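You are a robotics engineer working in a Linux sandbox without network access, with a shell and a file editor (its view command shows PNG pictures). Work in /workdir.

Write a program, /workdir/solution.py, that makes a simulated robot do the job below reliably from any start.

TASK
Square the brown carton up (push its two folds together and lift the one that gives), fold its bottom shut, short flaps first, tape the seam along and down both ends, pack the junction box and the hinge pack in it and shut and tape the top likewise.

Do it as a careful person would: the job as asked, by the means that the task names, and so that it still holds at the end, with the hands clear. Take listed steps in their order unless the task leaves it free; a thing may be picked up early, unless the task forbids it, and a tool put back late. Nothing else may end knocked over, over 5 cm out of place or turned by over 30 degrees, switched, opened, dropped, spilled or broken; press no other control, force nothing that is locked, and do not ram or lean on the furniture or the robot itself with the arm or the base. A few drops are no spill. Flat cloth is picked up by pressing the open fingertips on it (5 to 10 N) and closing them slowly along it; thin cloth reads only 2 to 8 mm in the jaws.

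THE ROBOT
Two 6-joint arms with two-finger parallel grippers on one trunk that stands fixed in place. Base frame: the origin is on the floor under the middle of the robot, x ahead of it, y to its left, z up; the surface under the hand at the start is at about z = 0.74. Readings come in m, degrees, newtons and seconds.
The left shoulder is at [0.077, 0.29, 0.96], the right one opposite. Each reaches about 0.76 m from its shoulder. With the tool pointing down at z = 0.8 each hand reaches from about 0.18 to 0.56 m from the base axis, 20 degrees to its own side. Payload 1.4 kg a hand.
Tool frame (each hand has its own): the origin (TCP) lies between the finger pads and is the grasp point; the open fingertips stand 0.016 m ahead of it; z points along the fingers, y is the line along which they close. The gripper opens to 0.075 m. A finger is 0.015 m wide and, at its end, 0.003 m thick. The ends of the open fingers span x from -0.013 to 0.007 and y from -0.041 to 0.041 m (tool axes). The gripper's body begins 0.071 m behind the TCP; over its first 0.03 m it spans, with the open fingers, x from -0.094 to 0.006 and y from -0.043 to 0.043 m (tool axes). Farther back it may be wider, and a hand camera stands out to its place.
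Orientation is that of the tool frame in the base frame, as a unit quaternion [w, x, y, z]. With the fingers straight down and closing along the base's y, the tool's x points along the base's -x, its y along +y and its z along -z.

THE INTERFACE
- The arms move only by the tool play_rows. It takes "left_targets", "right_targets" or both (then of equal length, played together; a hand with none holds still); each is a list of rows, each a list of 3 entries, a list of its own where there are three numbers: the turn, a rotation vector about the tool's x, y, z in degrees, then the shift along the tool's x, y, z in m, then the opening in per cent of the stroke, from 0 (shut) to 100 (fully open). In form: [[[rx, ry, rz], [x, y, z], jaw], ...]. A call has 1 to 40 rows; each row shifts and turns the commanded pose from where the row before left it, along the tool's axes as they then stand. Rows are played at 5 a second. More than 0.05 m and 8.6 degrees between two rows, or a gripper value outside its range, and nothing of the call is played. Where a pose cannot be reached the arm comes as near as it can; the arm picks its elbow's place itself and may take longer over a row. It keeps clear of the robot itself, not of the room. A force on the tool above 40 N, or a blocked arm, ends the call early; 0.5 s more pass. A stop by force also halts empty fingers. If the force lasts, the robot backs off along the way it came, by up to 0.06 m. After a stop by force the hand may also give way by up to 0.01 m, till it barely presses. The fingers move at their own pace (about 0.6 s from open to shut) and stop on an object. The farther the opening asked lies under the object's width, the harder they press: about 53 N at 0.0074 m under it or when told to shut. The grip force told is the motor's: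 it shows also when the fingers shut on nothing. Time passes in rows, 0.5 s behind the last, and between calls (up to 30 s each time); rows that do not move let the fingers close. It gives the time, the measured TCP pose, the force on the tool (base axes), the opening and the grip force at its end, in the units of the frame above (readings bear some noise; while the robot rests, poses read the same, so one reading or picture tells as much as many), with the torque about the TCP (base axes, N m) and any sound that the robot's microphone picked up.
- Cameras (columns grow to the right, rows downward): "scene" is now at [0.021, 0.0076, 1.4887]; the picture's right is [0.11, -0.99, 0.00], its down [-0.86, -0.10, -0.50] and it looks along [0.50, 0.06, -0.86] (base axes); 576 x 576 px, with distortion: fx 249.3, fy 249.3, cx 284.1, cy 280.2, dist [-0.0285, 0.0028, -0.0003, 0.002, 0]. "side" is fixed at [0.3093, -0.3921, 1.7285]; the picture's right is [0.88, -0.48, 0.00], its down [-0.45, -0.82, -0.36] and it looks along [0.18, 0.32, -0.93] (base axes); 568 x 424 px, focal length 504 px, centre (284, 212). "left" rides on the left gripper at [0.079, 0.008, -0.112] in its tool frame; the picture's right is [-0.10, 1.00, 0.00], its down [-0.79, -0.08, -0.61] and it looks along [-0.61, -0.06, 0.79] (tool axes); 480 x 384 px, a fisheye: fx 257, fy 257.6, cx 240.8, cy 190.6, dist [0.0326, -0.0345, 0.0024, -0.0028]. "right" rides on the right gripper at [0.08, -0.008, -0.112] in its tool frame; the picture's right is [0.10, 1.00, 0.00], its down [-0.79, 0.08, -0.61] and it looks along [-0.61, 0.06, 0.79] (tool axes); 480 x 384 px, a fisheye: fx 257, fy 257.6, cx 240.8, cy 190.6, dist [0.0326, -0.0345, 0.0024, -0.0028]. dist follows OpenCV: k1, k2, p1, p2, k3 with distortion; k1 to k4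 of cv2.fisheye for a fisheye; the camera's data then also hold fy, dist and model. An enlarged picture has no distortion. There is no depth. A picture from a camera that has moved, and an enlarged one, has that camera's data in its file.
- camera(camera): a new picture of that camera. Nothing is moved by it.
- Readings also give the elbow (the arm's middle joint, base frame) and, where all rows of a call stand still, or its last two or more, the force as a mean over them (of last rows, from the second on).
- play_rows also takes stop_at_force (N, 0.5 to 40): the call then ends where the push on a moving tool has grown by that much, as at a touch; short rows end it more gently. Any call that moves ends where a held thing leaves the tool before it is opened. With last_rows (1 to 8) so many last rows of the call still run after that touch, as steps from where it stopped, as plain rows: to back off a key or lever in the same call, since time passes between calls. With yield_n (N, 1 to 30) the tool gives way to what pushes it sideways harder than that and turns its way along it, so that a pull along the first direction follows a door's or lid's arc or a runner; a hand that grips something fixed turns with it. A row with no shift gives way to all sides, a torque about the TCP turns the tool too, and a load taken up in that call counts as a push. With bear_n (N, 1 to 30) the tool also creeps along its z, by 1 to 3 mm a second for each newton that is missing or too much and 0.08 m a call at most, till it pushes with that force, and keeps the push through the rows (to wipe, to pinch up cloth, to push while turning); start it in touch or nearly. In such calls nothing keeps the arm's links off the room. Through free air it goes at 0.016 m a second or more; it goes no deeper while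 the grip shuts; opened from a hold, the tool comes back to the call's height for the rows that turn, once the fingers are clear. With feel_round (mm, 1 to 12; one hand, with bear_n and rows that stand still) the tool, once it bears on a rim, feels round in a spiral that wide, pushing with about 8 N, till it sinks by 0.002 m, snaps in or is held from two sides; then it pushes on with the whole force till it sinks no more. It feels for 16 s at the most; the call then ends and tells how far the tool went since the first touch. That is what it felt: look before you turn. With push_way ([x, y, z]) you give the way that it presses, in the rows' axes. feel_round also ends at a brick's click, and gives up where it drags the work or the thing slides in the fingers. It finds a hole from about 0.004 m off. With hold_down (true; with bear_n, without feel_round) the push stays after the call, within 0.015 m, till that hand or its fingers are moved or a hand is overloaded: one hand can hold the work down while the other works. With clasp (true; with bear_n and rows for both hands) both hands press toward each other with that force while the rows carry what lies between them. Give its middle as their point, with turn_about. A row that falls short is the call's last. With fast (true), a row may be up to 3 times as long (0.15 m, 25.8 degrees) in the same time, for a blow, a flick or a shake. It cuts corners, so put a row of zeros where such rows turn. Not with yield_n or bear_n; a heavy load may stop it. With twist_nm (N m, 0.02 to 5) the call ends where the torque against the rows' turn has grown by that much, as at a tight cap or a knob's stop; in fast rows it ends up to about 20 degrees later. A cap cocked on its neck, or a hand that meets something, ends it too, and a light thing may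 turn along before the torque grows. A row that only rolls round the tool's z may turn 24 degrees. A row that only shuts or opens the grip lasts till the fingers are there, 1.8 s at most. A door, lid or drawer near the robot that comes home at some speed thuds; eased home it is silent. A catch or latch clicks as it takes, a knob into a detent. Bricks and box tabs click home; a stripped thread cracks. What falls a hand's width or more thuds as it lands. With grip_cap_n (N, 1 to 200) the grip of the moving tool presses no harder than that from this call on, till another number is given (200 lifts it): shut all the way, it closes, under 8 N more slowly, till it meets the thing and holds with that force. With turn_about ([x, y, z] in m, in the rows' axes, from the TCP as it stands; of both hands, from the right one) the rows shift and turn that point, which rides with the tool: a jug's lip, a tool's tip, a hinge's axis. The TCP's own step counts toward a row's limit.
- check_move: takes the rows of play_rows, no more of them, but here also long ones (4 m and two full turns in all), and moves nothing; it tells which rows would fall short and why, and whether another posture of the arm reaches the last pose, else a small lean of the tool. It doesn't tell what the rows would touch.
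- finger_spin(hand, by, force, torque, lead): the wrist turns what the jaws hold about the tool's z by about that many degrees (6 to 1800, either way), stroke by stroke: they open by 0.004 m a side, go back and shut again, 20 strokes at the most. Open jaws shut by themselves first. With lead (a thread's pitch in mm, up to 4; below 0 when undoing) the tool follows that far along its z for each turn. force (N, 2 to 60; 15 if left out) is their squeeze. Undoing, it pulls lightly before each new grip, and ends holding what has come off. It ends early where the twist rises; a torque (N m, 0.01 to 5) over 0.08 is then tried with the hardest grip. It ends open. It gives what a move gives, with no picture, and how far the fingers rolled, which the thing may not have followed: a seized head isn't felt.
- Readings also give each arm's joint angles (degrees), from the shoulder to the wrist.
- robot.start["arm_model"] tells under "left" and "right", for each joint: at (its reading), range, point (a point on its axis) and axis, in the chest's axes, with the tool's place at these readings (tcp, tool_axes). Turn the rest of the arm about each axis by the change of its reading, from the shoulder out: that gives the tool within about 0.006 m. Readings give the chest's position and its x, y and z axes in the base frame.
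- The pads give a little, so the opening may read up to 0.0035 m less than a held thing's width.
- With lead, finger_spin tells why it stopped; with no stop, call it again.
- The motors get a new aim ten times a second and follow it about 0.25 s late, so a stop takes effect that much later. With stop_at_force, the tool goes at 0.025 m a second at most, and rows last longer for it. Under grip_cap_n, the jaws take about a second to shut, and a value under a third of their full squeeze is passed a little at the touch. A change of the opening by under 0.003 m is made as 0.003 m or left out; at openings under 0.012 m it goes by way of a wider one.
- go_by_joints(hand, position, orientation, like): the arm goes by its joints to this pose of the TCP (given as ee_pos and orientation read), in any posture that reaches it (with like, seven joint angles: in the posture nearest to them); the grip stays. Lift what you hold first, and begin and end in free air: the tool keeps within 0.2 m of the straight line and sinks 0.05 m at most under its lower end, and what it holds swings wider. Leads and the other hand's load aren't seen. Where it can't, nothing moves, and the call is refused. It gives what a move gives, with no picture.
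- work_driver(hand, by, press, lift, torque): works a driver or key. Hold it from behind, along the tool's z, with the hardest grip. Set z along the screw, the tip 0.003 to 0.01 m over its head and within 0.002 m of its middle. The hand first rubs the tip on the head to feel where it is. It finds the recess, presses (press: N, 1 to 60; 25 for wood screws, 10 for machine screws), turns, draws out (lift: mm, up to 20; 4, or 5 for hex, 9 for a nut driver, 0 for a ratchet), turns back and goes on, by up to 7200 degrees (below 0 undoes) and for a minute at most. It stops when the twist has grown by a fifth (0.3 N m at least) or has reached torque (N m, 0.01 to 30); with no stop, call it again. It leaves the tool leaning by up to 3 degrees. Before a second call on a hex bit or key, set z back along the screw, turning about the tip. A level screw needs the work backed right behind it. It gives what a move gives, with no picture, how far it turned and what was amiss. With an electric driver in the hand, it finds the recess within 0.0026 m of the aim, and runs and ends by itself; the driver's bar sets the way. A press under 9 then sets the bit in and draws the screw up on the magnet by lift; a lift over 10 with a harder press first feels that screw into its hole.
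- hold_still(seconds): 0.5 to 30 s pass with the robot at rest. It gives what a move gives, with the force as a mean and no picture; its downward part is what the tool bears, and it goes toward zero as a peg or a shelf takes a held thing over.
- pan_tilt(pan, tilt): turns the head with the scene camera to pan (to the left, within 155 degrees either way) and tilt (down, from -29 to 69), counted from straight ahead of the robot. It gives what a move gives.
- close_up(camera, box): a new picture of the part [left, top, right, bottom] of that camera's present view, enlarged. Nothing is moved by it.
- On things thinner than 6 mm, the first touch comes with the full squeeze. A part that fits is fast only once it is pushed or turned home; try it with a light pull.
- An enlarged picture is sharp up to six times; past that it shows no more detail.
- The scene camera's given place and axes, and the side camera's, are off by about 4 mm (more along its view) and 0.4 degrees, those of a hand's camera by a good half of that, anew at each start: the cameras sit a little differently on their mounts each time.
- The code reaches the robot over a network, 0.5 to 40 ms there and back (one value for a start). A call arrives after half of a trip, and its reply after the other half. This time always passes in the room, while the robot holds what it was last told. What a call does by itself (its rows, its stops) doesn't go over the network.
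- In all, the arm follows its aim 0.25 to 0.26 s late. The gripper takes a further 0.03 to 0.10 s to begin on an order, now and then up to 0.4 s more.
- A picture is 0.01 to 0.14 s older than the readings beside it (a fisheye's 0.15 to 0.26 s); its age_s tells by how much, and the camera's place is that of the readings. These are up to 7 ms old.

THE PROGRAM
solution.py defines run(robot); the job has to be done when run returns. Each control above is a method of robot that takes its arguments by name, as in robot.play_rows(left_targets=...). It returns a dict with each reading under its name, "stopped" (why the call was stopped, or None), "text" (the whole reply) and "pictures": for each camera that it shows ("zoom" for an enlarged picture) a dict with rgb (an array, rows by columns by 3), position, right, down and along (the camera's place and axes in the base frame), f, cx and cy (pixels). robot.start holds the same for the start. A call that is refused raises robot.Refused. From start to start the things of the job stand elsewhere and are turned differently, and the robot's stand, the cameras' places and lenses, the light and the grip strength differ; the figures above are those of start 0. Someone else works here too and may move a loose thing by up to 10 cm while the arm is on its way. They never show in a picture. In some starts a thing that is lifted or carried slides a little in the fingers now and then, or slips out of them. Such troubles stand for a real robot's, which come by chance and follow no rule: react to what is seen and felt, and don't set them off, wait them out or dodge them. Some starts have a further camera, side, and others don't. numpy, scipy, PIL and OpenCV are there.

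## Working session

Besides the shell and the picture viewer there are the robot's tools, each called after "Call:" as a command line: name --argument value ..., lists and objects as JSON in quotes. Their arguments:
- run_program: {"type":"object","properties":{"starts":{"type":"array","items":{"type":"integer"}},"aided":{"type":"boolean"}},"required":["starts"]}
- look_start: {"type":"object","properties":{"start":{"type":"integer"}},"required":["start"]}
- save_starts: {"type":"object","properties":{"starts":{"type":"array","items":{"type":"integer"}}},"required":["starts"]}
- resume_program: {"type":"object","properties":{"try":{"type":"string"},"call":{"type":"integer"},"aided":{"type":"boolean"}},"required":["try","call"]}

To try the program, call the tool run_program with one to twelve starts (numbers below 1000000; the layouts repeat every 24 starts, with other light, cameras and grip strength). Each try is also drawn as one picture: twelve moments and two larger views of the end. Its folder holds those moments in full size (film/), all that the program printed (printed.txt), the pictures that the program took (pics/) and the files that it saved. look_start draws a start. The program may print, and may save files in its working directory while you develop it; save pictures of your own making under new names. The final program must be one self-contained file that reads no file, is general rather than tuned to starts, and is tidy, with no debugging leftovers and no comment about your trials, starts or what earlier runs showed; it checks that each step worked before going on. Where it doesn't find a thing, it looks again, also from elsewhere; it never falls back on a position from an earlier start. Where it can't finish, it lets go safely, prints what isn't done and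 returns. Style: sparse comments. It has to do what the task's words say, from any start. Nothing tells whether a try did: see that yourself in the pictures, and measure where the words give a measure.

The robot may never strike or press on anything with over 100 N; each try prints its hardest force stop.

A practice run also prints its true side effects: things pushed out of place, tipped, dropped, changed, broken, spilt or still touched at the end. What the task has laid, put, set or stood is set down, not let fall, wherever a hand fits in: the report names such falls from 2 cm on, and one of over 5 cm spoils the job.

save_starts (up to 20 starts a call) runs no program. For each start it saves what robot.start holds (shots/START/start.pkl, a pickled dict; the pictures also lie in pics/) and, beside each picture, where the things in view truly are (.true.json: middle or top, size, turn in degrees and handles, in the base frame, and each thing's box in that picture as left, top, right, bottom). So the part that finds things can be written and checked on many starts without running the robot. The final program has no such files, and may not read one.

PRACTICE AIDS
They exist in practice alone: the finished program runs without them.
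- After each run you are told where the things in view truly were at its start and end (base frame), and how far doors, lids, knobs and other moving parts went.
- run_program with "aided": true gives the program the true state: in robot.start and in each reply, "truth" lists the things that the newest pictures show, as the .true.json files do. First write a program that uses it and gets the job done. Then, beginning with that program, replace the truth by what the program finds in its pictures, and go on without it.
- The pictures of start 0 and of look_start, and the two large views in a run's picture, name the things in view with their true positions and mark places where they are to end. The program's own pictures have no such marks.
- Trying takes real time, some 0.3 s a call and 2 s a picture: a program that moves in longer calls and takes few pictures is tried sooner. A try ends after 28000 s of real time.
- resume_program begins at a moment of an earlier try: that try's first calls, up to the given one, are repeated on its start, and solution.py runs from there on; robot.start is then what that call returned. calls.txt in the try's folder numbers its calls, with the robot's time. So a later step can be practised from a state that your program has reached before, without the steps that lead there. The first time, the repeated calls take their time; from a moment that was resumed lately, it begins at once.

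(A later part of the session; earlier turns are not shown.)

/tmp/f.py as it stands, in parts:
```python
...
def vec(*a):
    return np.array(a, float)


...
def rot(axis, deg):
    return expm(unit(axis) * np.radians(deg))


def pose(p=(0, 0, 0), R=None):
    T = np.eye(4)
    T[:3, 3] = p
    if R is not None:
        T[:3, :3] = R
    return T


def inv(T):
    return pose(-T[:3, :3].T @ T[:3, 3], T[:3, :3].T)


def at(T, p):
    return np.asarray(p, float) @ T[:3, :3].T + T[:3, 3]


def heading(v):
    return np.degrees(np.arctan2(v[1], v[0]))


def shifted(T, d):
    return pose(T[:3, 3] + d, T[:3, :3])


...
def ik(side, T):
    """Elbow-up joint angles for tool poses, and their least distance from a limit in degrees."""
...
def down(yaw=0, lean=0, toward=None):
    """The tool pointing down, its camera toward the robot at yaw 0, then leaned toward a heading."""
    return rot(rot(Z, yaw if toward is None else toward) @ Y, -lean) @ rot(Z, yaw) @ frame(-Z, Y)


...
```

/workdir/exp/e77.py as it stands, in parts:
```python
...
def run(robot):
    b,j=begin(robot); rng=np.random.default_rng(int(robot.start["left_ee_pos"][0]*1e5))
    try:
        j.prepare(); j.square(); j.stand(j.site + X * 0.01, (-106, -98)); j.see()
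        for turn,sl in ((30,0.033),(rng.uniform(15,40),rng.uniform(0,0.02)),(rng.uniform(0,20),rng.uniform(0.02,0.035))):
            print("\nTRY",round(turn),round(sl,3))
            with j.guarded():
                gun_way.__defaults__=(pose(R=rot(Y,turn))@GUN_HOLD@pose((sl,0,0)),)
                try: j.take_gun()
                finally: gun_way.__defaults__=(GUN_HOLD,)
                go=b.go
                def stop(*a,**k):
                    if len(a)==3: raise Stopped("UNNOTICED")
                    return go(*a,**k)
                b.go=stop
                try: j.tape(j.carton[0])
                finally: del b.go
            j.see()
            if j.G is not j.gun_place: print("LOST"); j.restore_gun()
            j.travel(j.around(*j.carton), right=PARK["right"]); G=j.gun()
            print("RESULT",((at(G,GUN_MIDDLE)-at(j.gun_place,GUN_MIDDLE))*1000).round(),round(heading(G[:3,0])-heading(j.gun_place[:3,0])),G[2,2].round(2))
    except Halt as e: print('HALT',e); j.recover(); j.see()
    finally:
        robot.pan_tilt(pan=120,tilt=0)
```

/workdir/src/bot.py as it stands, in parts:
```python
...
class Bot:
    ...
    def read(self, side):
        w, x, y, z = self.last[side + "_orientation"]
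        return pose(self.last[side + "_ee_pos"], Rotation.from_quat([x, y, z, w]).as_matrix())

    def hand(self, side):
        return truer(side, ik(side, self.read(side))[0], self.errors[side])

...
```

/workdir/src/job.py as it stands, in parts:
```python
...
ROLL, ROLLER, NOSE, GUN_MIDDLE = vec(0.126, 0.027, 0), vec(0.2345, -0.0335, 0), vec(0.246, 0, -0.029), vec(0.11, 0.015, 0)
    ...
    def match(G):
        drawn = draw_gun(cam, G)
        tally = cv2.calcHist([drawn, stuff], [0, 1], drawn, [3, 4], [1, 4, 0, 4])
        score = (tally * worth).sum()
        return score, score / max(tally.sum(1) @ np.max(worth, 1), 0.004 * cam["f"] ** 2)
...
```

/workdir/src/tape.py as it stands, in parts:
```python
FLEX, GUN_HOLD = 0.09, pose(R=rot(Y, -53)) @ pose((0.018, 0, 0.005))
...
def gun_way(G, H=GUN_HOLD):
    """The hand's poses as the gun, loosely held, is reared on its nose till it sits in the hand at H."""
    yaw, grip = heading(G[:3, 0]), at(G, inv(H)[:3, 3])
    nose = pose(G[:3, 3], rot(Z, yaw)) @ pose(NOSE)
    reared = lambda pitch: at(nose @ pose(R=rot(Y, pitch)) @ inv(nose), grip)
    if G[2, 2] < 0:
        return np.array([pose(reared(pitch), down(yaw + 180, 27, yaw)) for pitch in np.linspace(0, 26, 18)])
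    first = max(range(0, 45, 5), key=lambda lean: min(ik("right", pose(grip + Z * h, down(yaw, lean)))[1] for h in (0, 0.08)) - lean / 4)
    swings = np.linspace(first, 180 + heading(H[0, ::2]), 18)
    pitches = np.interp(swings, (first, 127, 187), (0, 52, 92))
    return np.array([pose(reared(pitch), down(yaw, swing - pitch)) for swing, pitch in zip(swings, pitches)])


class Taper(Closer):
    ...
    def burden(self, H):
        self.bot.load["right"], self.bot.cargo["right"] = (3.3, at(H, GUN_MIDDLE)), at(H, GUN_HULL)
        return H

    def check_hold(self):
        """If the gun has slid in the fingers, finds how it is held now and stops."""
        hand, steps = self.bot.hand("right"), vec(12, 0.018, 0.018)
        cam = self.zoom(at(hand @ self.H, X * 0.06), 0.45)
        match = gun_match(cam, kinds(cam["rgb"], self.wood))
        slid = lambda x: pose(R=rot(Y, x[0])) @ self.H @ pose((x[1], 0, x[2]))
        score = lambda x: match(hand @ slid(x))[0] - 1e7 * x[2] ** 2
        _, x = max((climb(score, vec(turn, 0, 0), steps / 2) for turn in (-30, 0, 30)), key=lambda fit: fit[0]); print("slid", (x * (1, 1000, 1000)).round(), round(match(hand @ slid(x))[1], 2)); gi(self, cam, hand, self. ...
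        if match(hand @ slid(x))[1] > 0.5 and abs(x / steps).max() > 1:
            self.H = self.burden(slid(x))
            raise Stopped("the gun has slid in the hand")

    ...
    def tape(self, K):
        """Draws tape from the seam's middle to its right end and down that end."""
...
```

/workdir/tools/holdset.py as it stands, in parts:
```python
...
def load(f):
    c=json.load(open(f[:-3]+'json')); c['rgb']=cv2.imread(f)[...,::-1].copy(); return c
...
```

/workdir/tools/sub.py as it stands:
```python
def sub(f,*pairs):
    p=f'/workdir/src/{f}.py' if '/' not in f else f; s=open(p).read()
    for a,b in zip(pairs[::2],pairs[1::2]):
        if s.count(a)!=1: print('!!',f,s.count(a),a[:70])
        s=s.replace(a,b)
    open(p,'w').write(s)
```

```bash
cd /workdir && for s in 191 203; do echo == $s; grep -n -A22 "^TRY" runs/154_start$s/out.txt | cut -c1-220 | head -70; done; ls runs/154_start191 runs/154_start191/film | head -60; grep -n "def gst" -A14 src/dev.py
```

```text
== 191
52:TRY 30 0.033
53-astray [ 3. -8.]
54-gun 18.0
55-141 handle R688,109,-28 F-2,3,1 o23
56-147 lifted K 472 -56 -108 roller 582 -123 -261 hat 101 91 76 F 0 0 -6 
57-skew -5
58-148 beside K 472 -56 -108 roller 176 -127 105 hat 96 33 107 F 1 -2 -4 
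59-slid [34. 29.  6.] 0.61
60-roller off believed [ 0.105 -0.005 -0.103] off found [-0.009 -0.005 -0.002]
61-!! recover the gun has slid in the hand
62-slid [0. 1. 3.] 0.7
63-roller off believed [-0.004 -0.007 -0.   ] off found [-0.004 -0.007 -0.003]
64-153 nose K 472 -56 -108 roller 584 -145 -270 hat 97 91 75 F 0 0 -2 
65-!! stopped stopped in row 19 (right hand): the force on the tool passed its limit at 77 N (the readings are from after the stop); t
66-[164] see [ 0.472 -0.052] -108 err [0 4 0] [0 0 0] a 90/91 f [0 0 0 0]/[-10 0 0 0]
67-LOST
68-!! again tape gun 0.3292759706190976
69-HALT the tape gun is not to be seen
70-[176] see [ 0.473 -0.052] -108 err [0 4 0] [0 0 0] a 90/91 f [0 0 0 0]/[-10 0 0 0]
== 203
56:TRY 30 0.033
57-astray [ 1. -4.]
58-gun 30.0
59-170 handle R581,111,-84 F0,0,2 o22
60-176 lifted K 475 -38 -106 roller 655 -100 -227 hat 62 88 75 F 0 -1 -6 
61-skew -5
62-177 beside K 475 -38 -106 roller 175 -121 122 hat 99 32 106 F 0 -1 -2 
63-slid [31. 14. 12.] 0.71
64-roller off believed [ 0.092 -0.001 -0.093] off found [-0.002 -0.001 -0.004]
65-!! recover the gun has slid in the hand
66-slid [1. 0. 2.] 0.69
67-roller off believed [ 0.004  0.006 -0.006] off found [ 0.003  0.006 -0.004]
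68-182 nose K 475 -38 -106 roller 652 -146 -222 hat 66 89 75 F 0 0 -1 
69-!! stopped stopped in row 19 (right hand): the force on the tool passed its limit at 40 N (the readings are from after the stop); t
70-[193] see [ 0.479 -0.038] -105 err [ 4 0 -1] [0 0 1] a 91/90 f [0 0 0 0]/[-8 0 1 0]
71-LOST
72-restore [ 0.3274 -0.6331  0.7636] [-31.   0.   0.]
73-berth 0 2.51 0.77 0.77 0 5
74-berth 180 -7.25 -2.56 1.39 1297 6
75-berth -20 -2.66 -1.14 -1.0 719 9
76-berth 20 -2.71 -1.17 -0.68 0 11
77-shift 2.51 [ 0.34  0.   -0.94] [ 0.2831 -0.5868  0.7636] -24.0
78-aside -4
--
87:TRY 28 0.009
88-astray [ 0. -4.]
89-gun 29.0
90-216 handle R584,111,-58 F0,0,2 o22
91-222 lifted K 475 -38 -106 roller 655 -105 -232 hat 63 88 71 F 0 0 -6 
92-skew -5
93-223 beside K 475 -38 -106 roller 184 -114 96 hat 94 33 105 F -1 -1 -3 
94-slid [26. -5. 11.] 0.66
95-roller off believed [ 0.067  0.001 -0.086] off found [-0.     0.001 -0.006]
96-!! recover the gun has slid in the hand
97-slid [1. 6. 5.] 0.6
98-roller off believed [ 0.005  0.007 -0.008] off found [-0.     0.007 -0.012]
99-228 nose K 475 -38 -106 roller 653 -147 -218 hat 63 88 72 F 0 -1 -2 
100-230 laid K 475 -38 -106 roller 665 -138 -204 hat -15 11 0 F -4 1 6 
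101-[238] see [ 0.48 -0.038] -105 err [ 5 0 -1] [0 0 1] a 91/90 f [0 0 0 0]/[-8 0 1 0]
102-RESULT [ 13. -23.   0.] -1 1.0
103-
104:TRY 1 0.022
105-astray [ 1. -3.]
106-gun 30.0
107-246 handle R600,111,-54 F-1,1,3 o22
108-252 lifted K 475 -38 -106 roller 668 -117 -217 hat 64 88 59 F 0 0 -6 
109-skew -5
110-253 beside K 475 -38 -106 roller 160 -135 15 hat 76 35 95 F 0 0 -3 
111-slid [ 5.  9. 12.] 0.66
112-roller off believed [ 0.016  0.002 -0.005] off found [ 0.004  0.002 -0.007]
113-!! recover UNNOTICED
114-!! stopped stopped in row 16 (right hand): the held thing left the tool; the commanded pose is now the measured one
115-[264] see [ 0.479 -0.038] -105 err [ 4 0 -1] [0 0 1] a 91/90 f [0 0 0 0]/[-8 0 1 0]
116-LOST
117-!! moved tape gun
118-restore [ 0.225  -0.5917  0.7636] [-21.   0.   0.]
119-berth 0 2.52 0.65 0.77 0 5
120-berth 180 -10.97 -3.8 -0.12 130 4
121-berth -20 -6.48 -2.43 -0.67 0 11
122-berth 20 -2.52 -1.11 -0.3 0 3
123-shift 2.52 [ 0.34  0.   -0.94] [ 0.2831 -0.5868  0.7636] -24.0
124-aside -6
125-271 handle R611,105,-57 F-2,2,2 o22
126-272 up K 475 -38 -106 roller 655 -123 -132 hat -2 20 2 F 0 1 -7 
runs/154_start191:
calls.txt
film
film.png
hold0149.pkl
hold0152.pkl
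log.pkl
out.txt
pics
printed.txt
see044.pkl
see087.pkl
see092.pkl
see093.pkl
see115.pkl
see116.pkl
see123.pkl
see134.pkl
see135.pkl
see164.pkl
see176.pkl
solution.py

runs/154_start191/film:
00_0s.png
01_15s.png
02_42s.png
03_65s.png
04_83s.png
05_105s.png
06_137s.png
07_168s.png
08_200s.png
09_240s.png
10_299s.png
11_341s.png
226:def gst(b, tag):
227-    if not b.truth: return print(b.robot.n, tag)
228-    G = guntruth(b); K, th, f = cartontruth(b)
229-    K = b.job.truly()[0]; I = lambda v: " ".join(str(int(round(x))) for x in np.ravel(v))
230-    print(b.robot.n, tag, "K", I(K[:2, 3] * 1000), I(heading(K[:3, 0])), "roller", I((at(inv(K) @ G, GROL) - Y * HEIGHT) * 1000), "hat", I([np.degrees(np.arctan2(G[0, 2], -G[1, 2])), np.degrees(np.arctan2(-G[2, 0], G[2, 1])), b.truth["red tape gun"]["tilt"]]), "F", I(b.force("right")),
231-          "" if "red tape gun" in b.fresh else "STALE")
232-
233-
234-
235-def gs(b, e):
236-    if not b.truth: return
237-    G = guntruth(b); K = b.job.truly()[0]; I = lambda v: " ".join(str(int(round(x))) for x in np.ravel(v))
238-    print("(" + I((at(inv(K) @ G, GROL) - Y * HEIGHT) * 1000), "|", I(e) + ")", end="")
239-
240-
```

```bash
cd /workdir && cat tools/mk.py | head -30; grep -n "def down" -A8 src/*.py; grep -n "def ik" -A40 src/kin.py | head -70; grep -h "^gun " runs/14[0-7]_*/out.txt | sort | uniq -c | sort -k3 -n | head -30; grep -h "^shift" runs/15[34]*/out.txt | head
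```

```text
#!/usr/bin/env python3
"""mk.py exp.py [run_dir call]...: builds solution.py for an experiment"""
import sys,pickle,glob
src=''.join(open(f'/workdir/src/{n}.py').read() for n in ('kin','eye','box','plan','bot','job','move','goods','square','turn','shut','tape','work','dev'))
E=[]
for p,n in zip(sys.argv[2::2],sys.argv[3::2]):
    log=pickle.load(open(sorted(glob.glob(f'/workdir/runs/{p}*'))[0]+'/log.pkl','rb'))
    e=[l for l in log if l['n']<=int(n)][-1]
    nxt=[l for l in log if l['n']>int(n)]
    E.append(dict(e,n=int(n),r=list(e['r']['left_ee_pos'])+list(e['r']['right_ee_pos'])))
if E: src+='\nRESUMES=pickle.loads(%r)\n'%pickle.dumps(E)
open('/workdir/solution.py','w').write(src+open(sys.argv[1]).read()+'\nrun=quiet(run)\n')
src/kin.py:143:def down(yaw=0, lean=0, toward=None):
src/kin.py-144-    """The tool pointing down, its camera toward the robot at yaw 0, then leaned toward a heading."""
src/kin.py-145-    return rot(rot(Z, yaw if toward is None else toward) @ Y, -lean) @ rot(Z, yaw) @ frame(-Z, Y)
src/kin.py-146-
src/kin.py-147-
src/kin.py-148-def arc(radius, deg):
src/kin.py-149-    return radius * np.cos(np.radians(deg)), radius * np.sin(np.radians(deg))
100:def ik(side, T):
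101-    """Elbow-up joint angles for tool poses, and their least distance from a limit in degrees."""
102-    w = T[..., :3, 3] - T[..., :3, :3] @ TCP - BASE[side]
103-    yaw = np.arctan2(w[..., 1], w[..., 0])
104-    R, c, s = T[..., :3, :3] @ FLANGE.T, np.cos(yaw)[..., None], np.sin(yaw)[..., None]
105-    ahead, aside = c * R[..., 0, :] + s * R[..., 1, :], c * R[..., 1, :] - s * R[..., 0, :]
106-    pitch = (np.arctan2(-R[..., 2, 0], ahead[..., 0]) + np.pi / 2) % (2 * np.pi) - np.pi / 2
107-    swing = -np.arcsin(np.clip(aside[..., 0], -1, 1))
108-    roll = np.arctan2(-aside[..., 2], aside[..., 1])
109-    r = np.hypot(w[..., 0], w[..., 1]) - 0.02 - WRIST * np.cos(pitch)
110-    h = w[..., 2] + WRIST * np.sin(pitch)
111-    d = np.hypot(r, h)
112-    elbow = np.arccos(np.clip((np.minimum(d, REACH) ** 2 - UPPER ** 2 - FORE ** 2) / (2 * UPPER * FORE), -1, 1))
113-    q2 = np.arctan2(r, h) - np.arctan2(FORE * np.sin(elbow), UPPER + FORE * np.cos(elbow))
114-    q3 = elbow + FORE_BEND - np.pi / 2
115-    q = np.stack([yaw, q2, q3, pitch - q2 - q3, swing, roll], -1)
116-    off_trunk = np.maximum(BASE[side][0] + (r + 0.02) * np.cos(yaw) - 0.2, h - 0.02)
117-    return q, np.minimum(np.degrees(np.minimum(q - SLIP[side] - LOW, HIGH + SLIP[side] - q)).min(-1), np.minimum(REACH - d, off_trunk) * 500)
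118-
119-
120-STIFF = vec(75, 75, 75, 9, 9, 9)
121-TIP = vec(0, 0, 0.016)
122-
123-
124-def tip(p, R, point=TIP):
125-    return pose(p - R @ point, R)
126-
127-
128-def levers(side, q, point):
129-    points, axes, T = chain(side, q)
130-    return np.cross(axes, at(T, point) - points)
131-
132-
133-def pressing(side, T, force, point=TIP):
134-    """The command that makes the soft joints exert `force` at a tool point while the tool stays at T."""
135-    q = ik(side, T)[0]
136-    return fk(side, q + levers(side, q, point) @ force / STIFF)
137-
138-
139-def droop(q):
140-    return vec(0, 0, 0, 0.018 * np.cos(q[1:4].sum()), 0, 0)
      1 gun 6.0
      1 gun 17.0
      1 gun 21.0
      1 gun 24.0
      9 gun 26.0
      3 gun 27.0
      3 gun 28.0
      4 gun 29.0
      3 gun 30.0
      1 gun 31.0
      1 gun 32.0
      2 gun 33.0
      4 gun 34.0
      1 gun 36.0
      1 gun 37.0
      9 gun 38.0
     12 gun 39.0
      4 gun 40.0
      3 gun 41.0
      2 gun 42.0
      2 gun 43.0
      4 gun 44.0
      6 gun 45.0
      4 gun 46.0
      9 gun 47.0
      7 gun 48.0
      2 gun 49.0
      2 gun 50.0
      1 gun 51.0
      6 gun 53.0
shift 1.08 [ 0.17 -0.98 -0.  ] [ 0.3744 -0.5798  0.7722] 2.0
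shift 1.08 [ 0.17 -0.98 -0.  ] [ 0.3744 -0.5798  0.7722] 2.0
shift 0.51 [ 0.17 -0.98 -0.  ] [ 0.3744 -0.5798  0.7722] 2.0
shift 0.16 [ 0.17 -0.98 -0.  ] [ 0.3744 -0.5798  0.7722] 2.0
shift -0.29 [ 0. -1. -0.] [ 0.3744 -0.5798  0.7722] 2.0
shift -0.17 [ 0.17 -0.98 -0.  ] [ 0.3744 -0.5798  0.7722] 2.0
shift -0.29 [ 0. -1. -0.] [ 0.3744 -0.5798  0.7722] 2.0
shift -0.29 [ 0. -1. -0.] [ 0.3744 -0.5798  0.7722] 2.0
shift -2.42 [-0.17 -0.98 -0.  ] [ 0.3744 -0.5798  0.7722] 2.0
shift 1.97 [-0.17 -0.98 -0.  ] [ 0.2779 -0.6791  0.7711] 9.0
```

```bash
cd /workdir && ls shots | head -40; ls tools; python3 - <<'E'
import json,glob
f=sorted(glob.glob('shots/0/pics/*scene*.true.json'))[0]
print(open(f).read()[:1500])
E
grep -n "def guntruth" -A14 src/dev.py
```

```text
0
1
10
11
12
13
14
15
16
17
18
19
2
20
21
22
23
3
4
5
6
7
8
9
berth.py
calib.py
calib2.py
data.py
dry.py
ends.py
final.py
flaps.py
fr.py
fric.py
goods.py
gunfit.py
guns.py
gunset.py
holdfit.py
holdset.py
last.sh
layouts.pkl
lib.py
mk.py
mklay.py
mont.py
off.py
ortho.py
park.py
put.py
roll.py
s1.py
s2.py
s3.py
shots.py
sub.py
sum.py
tips.py
{"time_s": 0.0, "things": [{"name": "junction box", "centre": [0.461, 0.146, 0.761], "size": [0.102, 0.054, 0.042], "yaw": 44.0, "tilt": 0, "foot_top_z": [0.74, 0.782], "box": [244, 257, 273, 289]}, {"name": "brown carton inside", "top": [0.42, -0.111, 0.813], "size": [0.188, 0.128], "yaw": -97.0}, {"name": "hinge pack", "centre": [0.564, 0.109, 0.757], "size": [0.085, 0.05, 0.034], "yaw": 101.0, "tilt": 0, "foot_top_z": [0.74, 0.774], "box": [269, 241, 285, 259]}, {"name": "red tape gun", "centre": [0.483, -0.47, 0.769], "size": [0.307, 0.125, 0.058], "yaw": -24.0, "tilt": 0, "foot_top_z": [0.74, 0.798], "handles": [[0.391, -0.448, 0.769]], "box": [421, 251, 472, 325]}, {"name": "brown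 carton left bottom flap", "centre": [0.386, -0.077, 0.748], "handles": [[0.356, -0.095, 0.748]], "moves": "turns", "axis": [-0.12, -0.99, 0.03], "pivot": [0.421, -0.081, 0.748], "now": 0.0, "shut_open": [90.0, 0.0], "box": [299, 287, 343, 314]}, {"name": "brown carton right bottom flap", "centre": [0.361, -0.275, 0.744], "handles": [[0.337, -0.25, 0.743]], "moves": "turns", "axis": [0.12, 0.99, -0.03], "pivot": [0.396, -0.28, 0.744], "now": -0.0, "shut_open": [90.0, 0.0]}, {"name": "brown carton front bottom flap", "centre": [0.378, -0.106, 0.741], "handles": [[0.355, -0.071, 0.741]], "moves": "turns", "axis": [0.12, 0.99, 0.0], "pivot": [0.414, -0.111, 0.741], "now": 0.0, "shut_open": [90.0, 0.0], "box": [299, 297, 359, 320]}, {"name": "brown carton right wall", "centre": [0.438, -0.285, 0.74
113:def guntruth(b):
114-    g = b.truth["red tape gun"]; h = vec(*g["handles"][0]); d = vec(*g["centre"]) - h
115-    R0 = b.read("right")[:3, :3] @ (b.job.H[:3, :3] if b.job.H is not None else np.array([[0, 0, -1], [0, 1, 0], [1, 0, 0.0]]))
116-    def err(w):
117-        R = expm(w) @ R0
118-        return np.r_[(R @ vec(0.0933, 0.0173, 0) - d) * 10, R[2, 2] - np.cos(np.radians(g["tilt"])), w * 0.02]
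119-    return pose(h, expm(least_squares(err, np.zeros(3)).x) @ R0)
120-
121-
122-WALLS = ("front", "right", "back", "left")
123-
124-
125-def cartontruth(b):
126-    T = b.truth
127-    th = [T[n]["now"] if n != "back wall" else 180 - T[n]["now"] for n in ("left wall", "right wall", "back wall") if n in b.fresh] or [getattr(b, "th", 2 if "left wall" not in T else T["left wall"]["now"])]
```

```bash
cd /workdir && cat tools/lib.py | head -20; cat > /tmp/m.py <<'E'
import json,glob
src=''.join(open(f'/workdir/src/{n}.py').read() for n in ('kin','eye','box','plan','bot','job','move','goods','square','turn','shut','tape','work'))
exec(src)
for s in range(24):
    th=json.load(open(sorted(glob.glob(f'/workdir/shots/{s}/pics/*scene*.true.json'))[0]))['things']
    g=[t for t in th if t['name']=='red tape gun'][0]
    G=pose(g['handles'][0],rot(Z,g['yaw'])); yaw=g['yaw']
    out=[]
    for turn,sl in ((0,0),(15,0.01),(30,0.033),(40,0.0)):
        H=pose(R=rot(Y,turn))@GUN_HOLD@pose((sl,0,0)); grip=at(G,inv(H)[:3,3]); nose=G@pose(NOSE)
        reared=lambda p: at(nose@pose(R=rot(Y,p))@inv(nose),grip)
        sw=180+heading(H[0,::2])
        out.append([int(ik('right',pose(reared(p)+Z*0.025,down(yaw,sw-p)))[1]) for p in (45,52,58,64,70)])
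    print(s,g['handles'][0][:2],yaw,out)
E
python3 /tmp/m.py
```

```text
exec(''.join(open(f'/workdir/src/{n}.py').read() for n in ('kin','eye','box','plan','bot','job','move','goods','square','turn','shut','tape','work','dev')))
0 [0.391, -0.448] -24.0 [[28, 41, 55, 70, 48], [2, 27, 41, 53, 68], [-30, -2, 17, 35, 51], [-49, -28, -10, 7, 24]]Traceback (most recent call last):
  File "/tmp/m.py", line 6, in <module>
    g=[t for t in th if t['name']=='red tape gun'][0]
      ~~~~~~~~~~~~~~~~~~~~~~~~~~~~~~~~~~~~~~~~~~~~^^^
IndexError: list index out of range
```

```bash
cd /workdir && sed -i "s|th=json.load.*|th=sum((json.load(open(f))['things'] for f in glob.glob(f'/workdir/shots/{s}/pics/*.true.json')),[])\n    if not any(t['name']=='red tape gun' for t in th): continue|" /tmp/m.py && python3 /tmp/m.py
```

```text
0 [0.391, -0.448] -24.0 [[28, 41, 55, 70, 48], [2, 27, 41, 53, 68], [-30, -2, 17, 35, 51], [-49, -28, -10, 7, 24]]
2 [0.327, -0.534] 11.0 [[24, 32, 39, 45, 51], [-7, 25, 30, 36, 42], [-52, -22, 6, 31, 36], [-65, -46, -25, -3, 18]]
3 [0.467, -0.497] -12.0 [[40, 61, 61, 37, 12], [10, 31, 49, 63, 39], [-17, 4, 22, 39, 56], [-32, -15, 0, 16, 32]]
4 [0.463, -0.37] -9.0 [[39, 53, 68, 52, 26], [9, 32, 49, 65, 54], [-19, 4, 22, 39, 55], [-38, -18, -1, 14, 30]]
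5 [0.337, -0.543] -1.0 [[33, 44, 49, 54, 49], [-1, 27, 43, 48, 52], [-39, -11, 12, 33, 48], [-56, -36, -17, 2, 21]]
9 [0.429, -0.497] 9.0 [[43, 48, 52, 51, 28], [5, 30, 47, 51, 55], [-28, -3, 17, 36, 51], [-44, -25, -8, 9, 26]]
10 [0.464, -0.426] 6.0 [[43, 58, 65, 46, 21], [10, 33, 51, 64, 49], [-20, 3, 22, 40, 56], [-37, -18, -1, 14, 31]]
11 [0.279, -0.581] -24.0 [[28, 41, 53, 64, 55], [-1, 25, 40, 51, 63], [-38, -9, 12, 32, 49], [-55, -35, -16, 2, 20]]
12 [0.418, -0.519] 1.0 [[39, 53, 57, 52, 28], [4, 29, 47, 55, 55], [-27, -3, 16, 35, 53], [-43, -24, -7, 9, 26]]
14 [0.446, -0.556] 20.0 [[26, 32, 38, 30, 11], [6, 26, 30, 35, 36], [-31, -7, 15, 31, 34], [-42, -26, -10, 8, 28]]
15 [0.354, -0.497] -13.0 [[28, 42, 54, 69, 50], [4, 30, 41, 53, 67], [-31, -2, 18, 36, 52], [-51, -30, -10, 7, 24]]
17 [0.418, -0.558] 24.0 [[19, 26, 33, 34, 17], [0, 19, 24, 29, 35], [-41, -15, 11, 24, 28], [-50, -34, -16, 3, 25]]
18 [0.222, -0.505] 1.0 [[19, 29, 38, 45, 52], [-27, 15, 25, 35, 43], [-84, -42, 0, 23, 33], [-92, -69, -43, -13, 13]]
19 [0.417, -0.52] 30.0 [[17, 24, 31, 38, 29], [-8, 17, 22, 27, 34], [-50, -24, 4, 22, 26], [-58, -42, -24, -3, 19]]
20 [0.356, -0.539] -14.0 [[31, 46, 59, 67, 43], [2, 27, 46, 58, 66], [-31, -4, 16, 34, 51], [-48, -28, -10, 7, 24]]
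21 [0.351, -0.491] -24.0 [[25, 38, 51, 66, 54], [1, 27, 38, 50, 64], [-33, -4, 17, 34, 50], [-53, -31, -12, 6, 23]]
22 [0.319, -0.485] 1.0 [[23, 35, 46, 57, 62], [-5, 23, 33, 44, 56], [-49, -15, 11, 32, 44], [-67, -44, -22, -1, 18]]
```

```bash
cd /workdir && python3 - <<'E'
exec(open('tools/sub.py').read())
sub('/workdir/src/tape.py','''    swings = np.linspace(first, 180 + heading(H[0, ::2]), 18)
    pitches = np.interp(swings, (first, 127, 187), (0, 52, 92))
    return np.array([pose(reared(pitch), down(yaw, swing - pitch)) for swing, pitch in zip(swings, pitches)])
''','''    lean = lambda pitch, top: np.interp(pitch, (0, 52), (first, 180 + heading(H[0, ::2]) - top))
    ways = np.array([[pose(reared(pitch), down(yaw, lean(pitch, top))) for pitch in np.linspace(0, top, 18)] for top in range(52, 76, 3)])
    return ways[ik("right", ways[:, 9:])[1].min(1).clip(max=3).argmax()]
''',
'''        if match(hand @ slid(x))[1] > 0.5 and abs(x / steps).max() > 1:
            self.H = self.burden(slid(x))
''','''        if match(hand @ slid(x))[1] > 0.5 and (x[0] > 14 or x[1] > 0.025):
            self.H = self.burden(slid(x.clip(0, (40, 0.035, 0))))
''',
'''        hand, steps = self.bot.hand("right"), vec(12, 0.018, 0.018)
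''','''        hand = self.bot.hand("right")
''','steps / 2) for turn in (-30, 0, 30))','vec(6, 0.009, 0.009)) for turn in (0, 15, 30))')
sub('/workdir/exp/e77.py','for turn,sl in ((30,0.033),','for turn,sl in ((0,0),(30,0.033),')
E
cat > /tmp/m.py <<'E'
import json,glob
src=''.join(open(f'/workdir/src/{n}.py').read() for n in ('kin','eye','box','plan','bot','job','move','goods','square','turn','shut','tape','work'))
old={}; exec(''.join(open(f'/workdir/src_bak_147/{n}.py').read() for n in ('kin','eye','box','plan','bot','job','move','goods','square','turn','shut','tape','work')),old)
exec(src)
for s in range(24):
    th=sum((json.load(open(f))['things'] for f in glob.glob(f'/workdir/shots/{s}/pics/*.true.json')),[])
    if not any(t['name']=='red tape gun' for t in th): continue
    g=[t for t in th if t['name']=='red tape gun'][0]
    G=pose(g['handles'][0],rot(Z,g['yaw'])); yaw=g['yaw']
    out=[abs(gun_way(G)-np.array(old['gun_way'](G)[0])).max().round(5)]
    for turn,sl in ((0,0),(15,0.01),(30,0.033),(40,0.0)):
        H=pose(R=rot(Y,turn))@GUN_HOLD@pose((sl,0,0)); w=gun_way(G,H)
        out.append((int(ik('right',w)[1].min()),int(ik('right',shifted(w[-1],Z*.025))[1]),round(np.degrees(np.arccos((w[-1]@H)[2,2])))))
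    print(s,out)
E
python3 /tmp/m.py; python3 tools/mk.py exp/e77.py
```

```text
0 [np.float64(0.0), (37, 41, 52), (20, 27, 52), (5, 17, 58), (3, 24, 70)]
2 [np.float64(0.0), (32, 32, 52), (17, 25, 52), (4, 20, 61), (6, 28, 73)]
3 [np.float64(0.0), (55, 61, 52), (26, 31, 52), (5, 13, 55), (7, 24, 67)]
4 [np.float64(0.0), (48, 53, 52), (26, 32, 52), (4, 13, 55), (5, 23, 67)]
5 [np.float64(0.0), (35, 44, 52), (15, 27, 52), (9, 23, 61), (9, 29, 73)]
9 [np.float64(0.0), (48, 48, 52), (24, 30, 52), (6, 17, 58), (7, 26, 70)]
10 [np.float64(0.0), (52, 58, 52), (27, 33, 52), (4, 13, 55), (5, 23, 67)]
11 [np.float64(0.0), (30, 41, 52), (12, 25, 52), (8, 22, 61), (1, 28, 73)]
12 [np.float64(0.0), (48, 53, 52), (23, 29, 52), (6, 16, 58), (7, 26, 70)]
14 [np.float64(0.0), (32, 32, 52), (25, 26, 52), (6, 15, 58), (10, 28, 70)]
15 [np.float64(0.0), (38, 42, 52), (21, 30, 52), (7, 18, 58), (4, 24, 70)]
17 [np.float64(0.0), (26, 26, 52), (18, 19, 52), (11, 23, 61), (5, 25, 70)]
18 [np.float64(0.0), (20, 29, 52), (13, 15, 52), (9, 23, 64), (-2, 24, 73)]
19 [np.float64(0.0), (24, 24, 52), (16, 17, 52), (4, 18, 61), (10, 29, 73)]
20 [np.float64(0.0), (38, 46, 52), (17, 27, 52), (5, 16, 58), (4, 24, 70)]
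21 [np.float64(0.0), (35, 38, 52), (17, 27, 52), (4, 17, 58), (8, 30, 73)]
22 [np.float64(0.0), (32, 35, 52), (15, 23, 52), (6, 22, 61), (3, 26, 73)]
```

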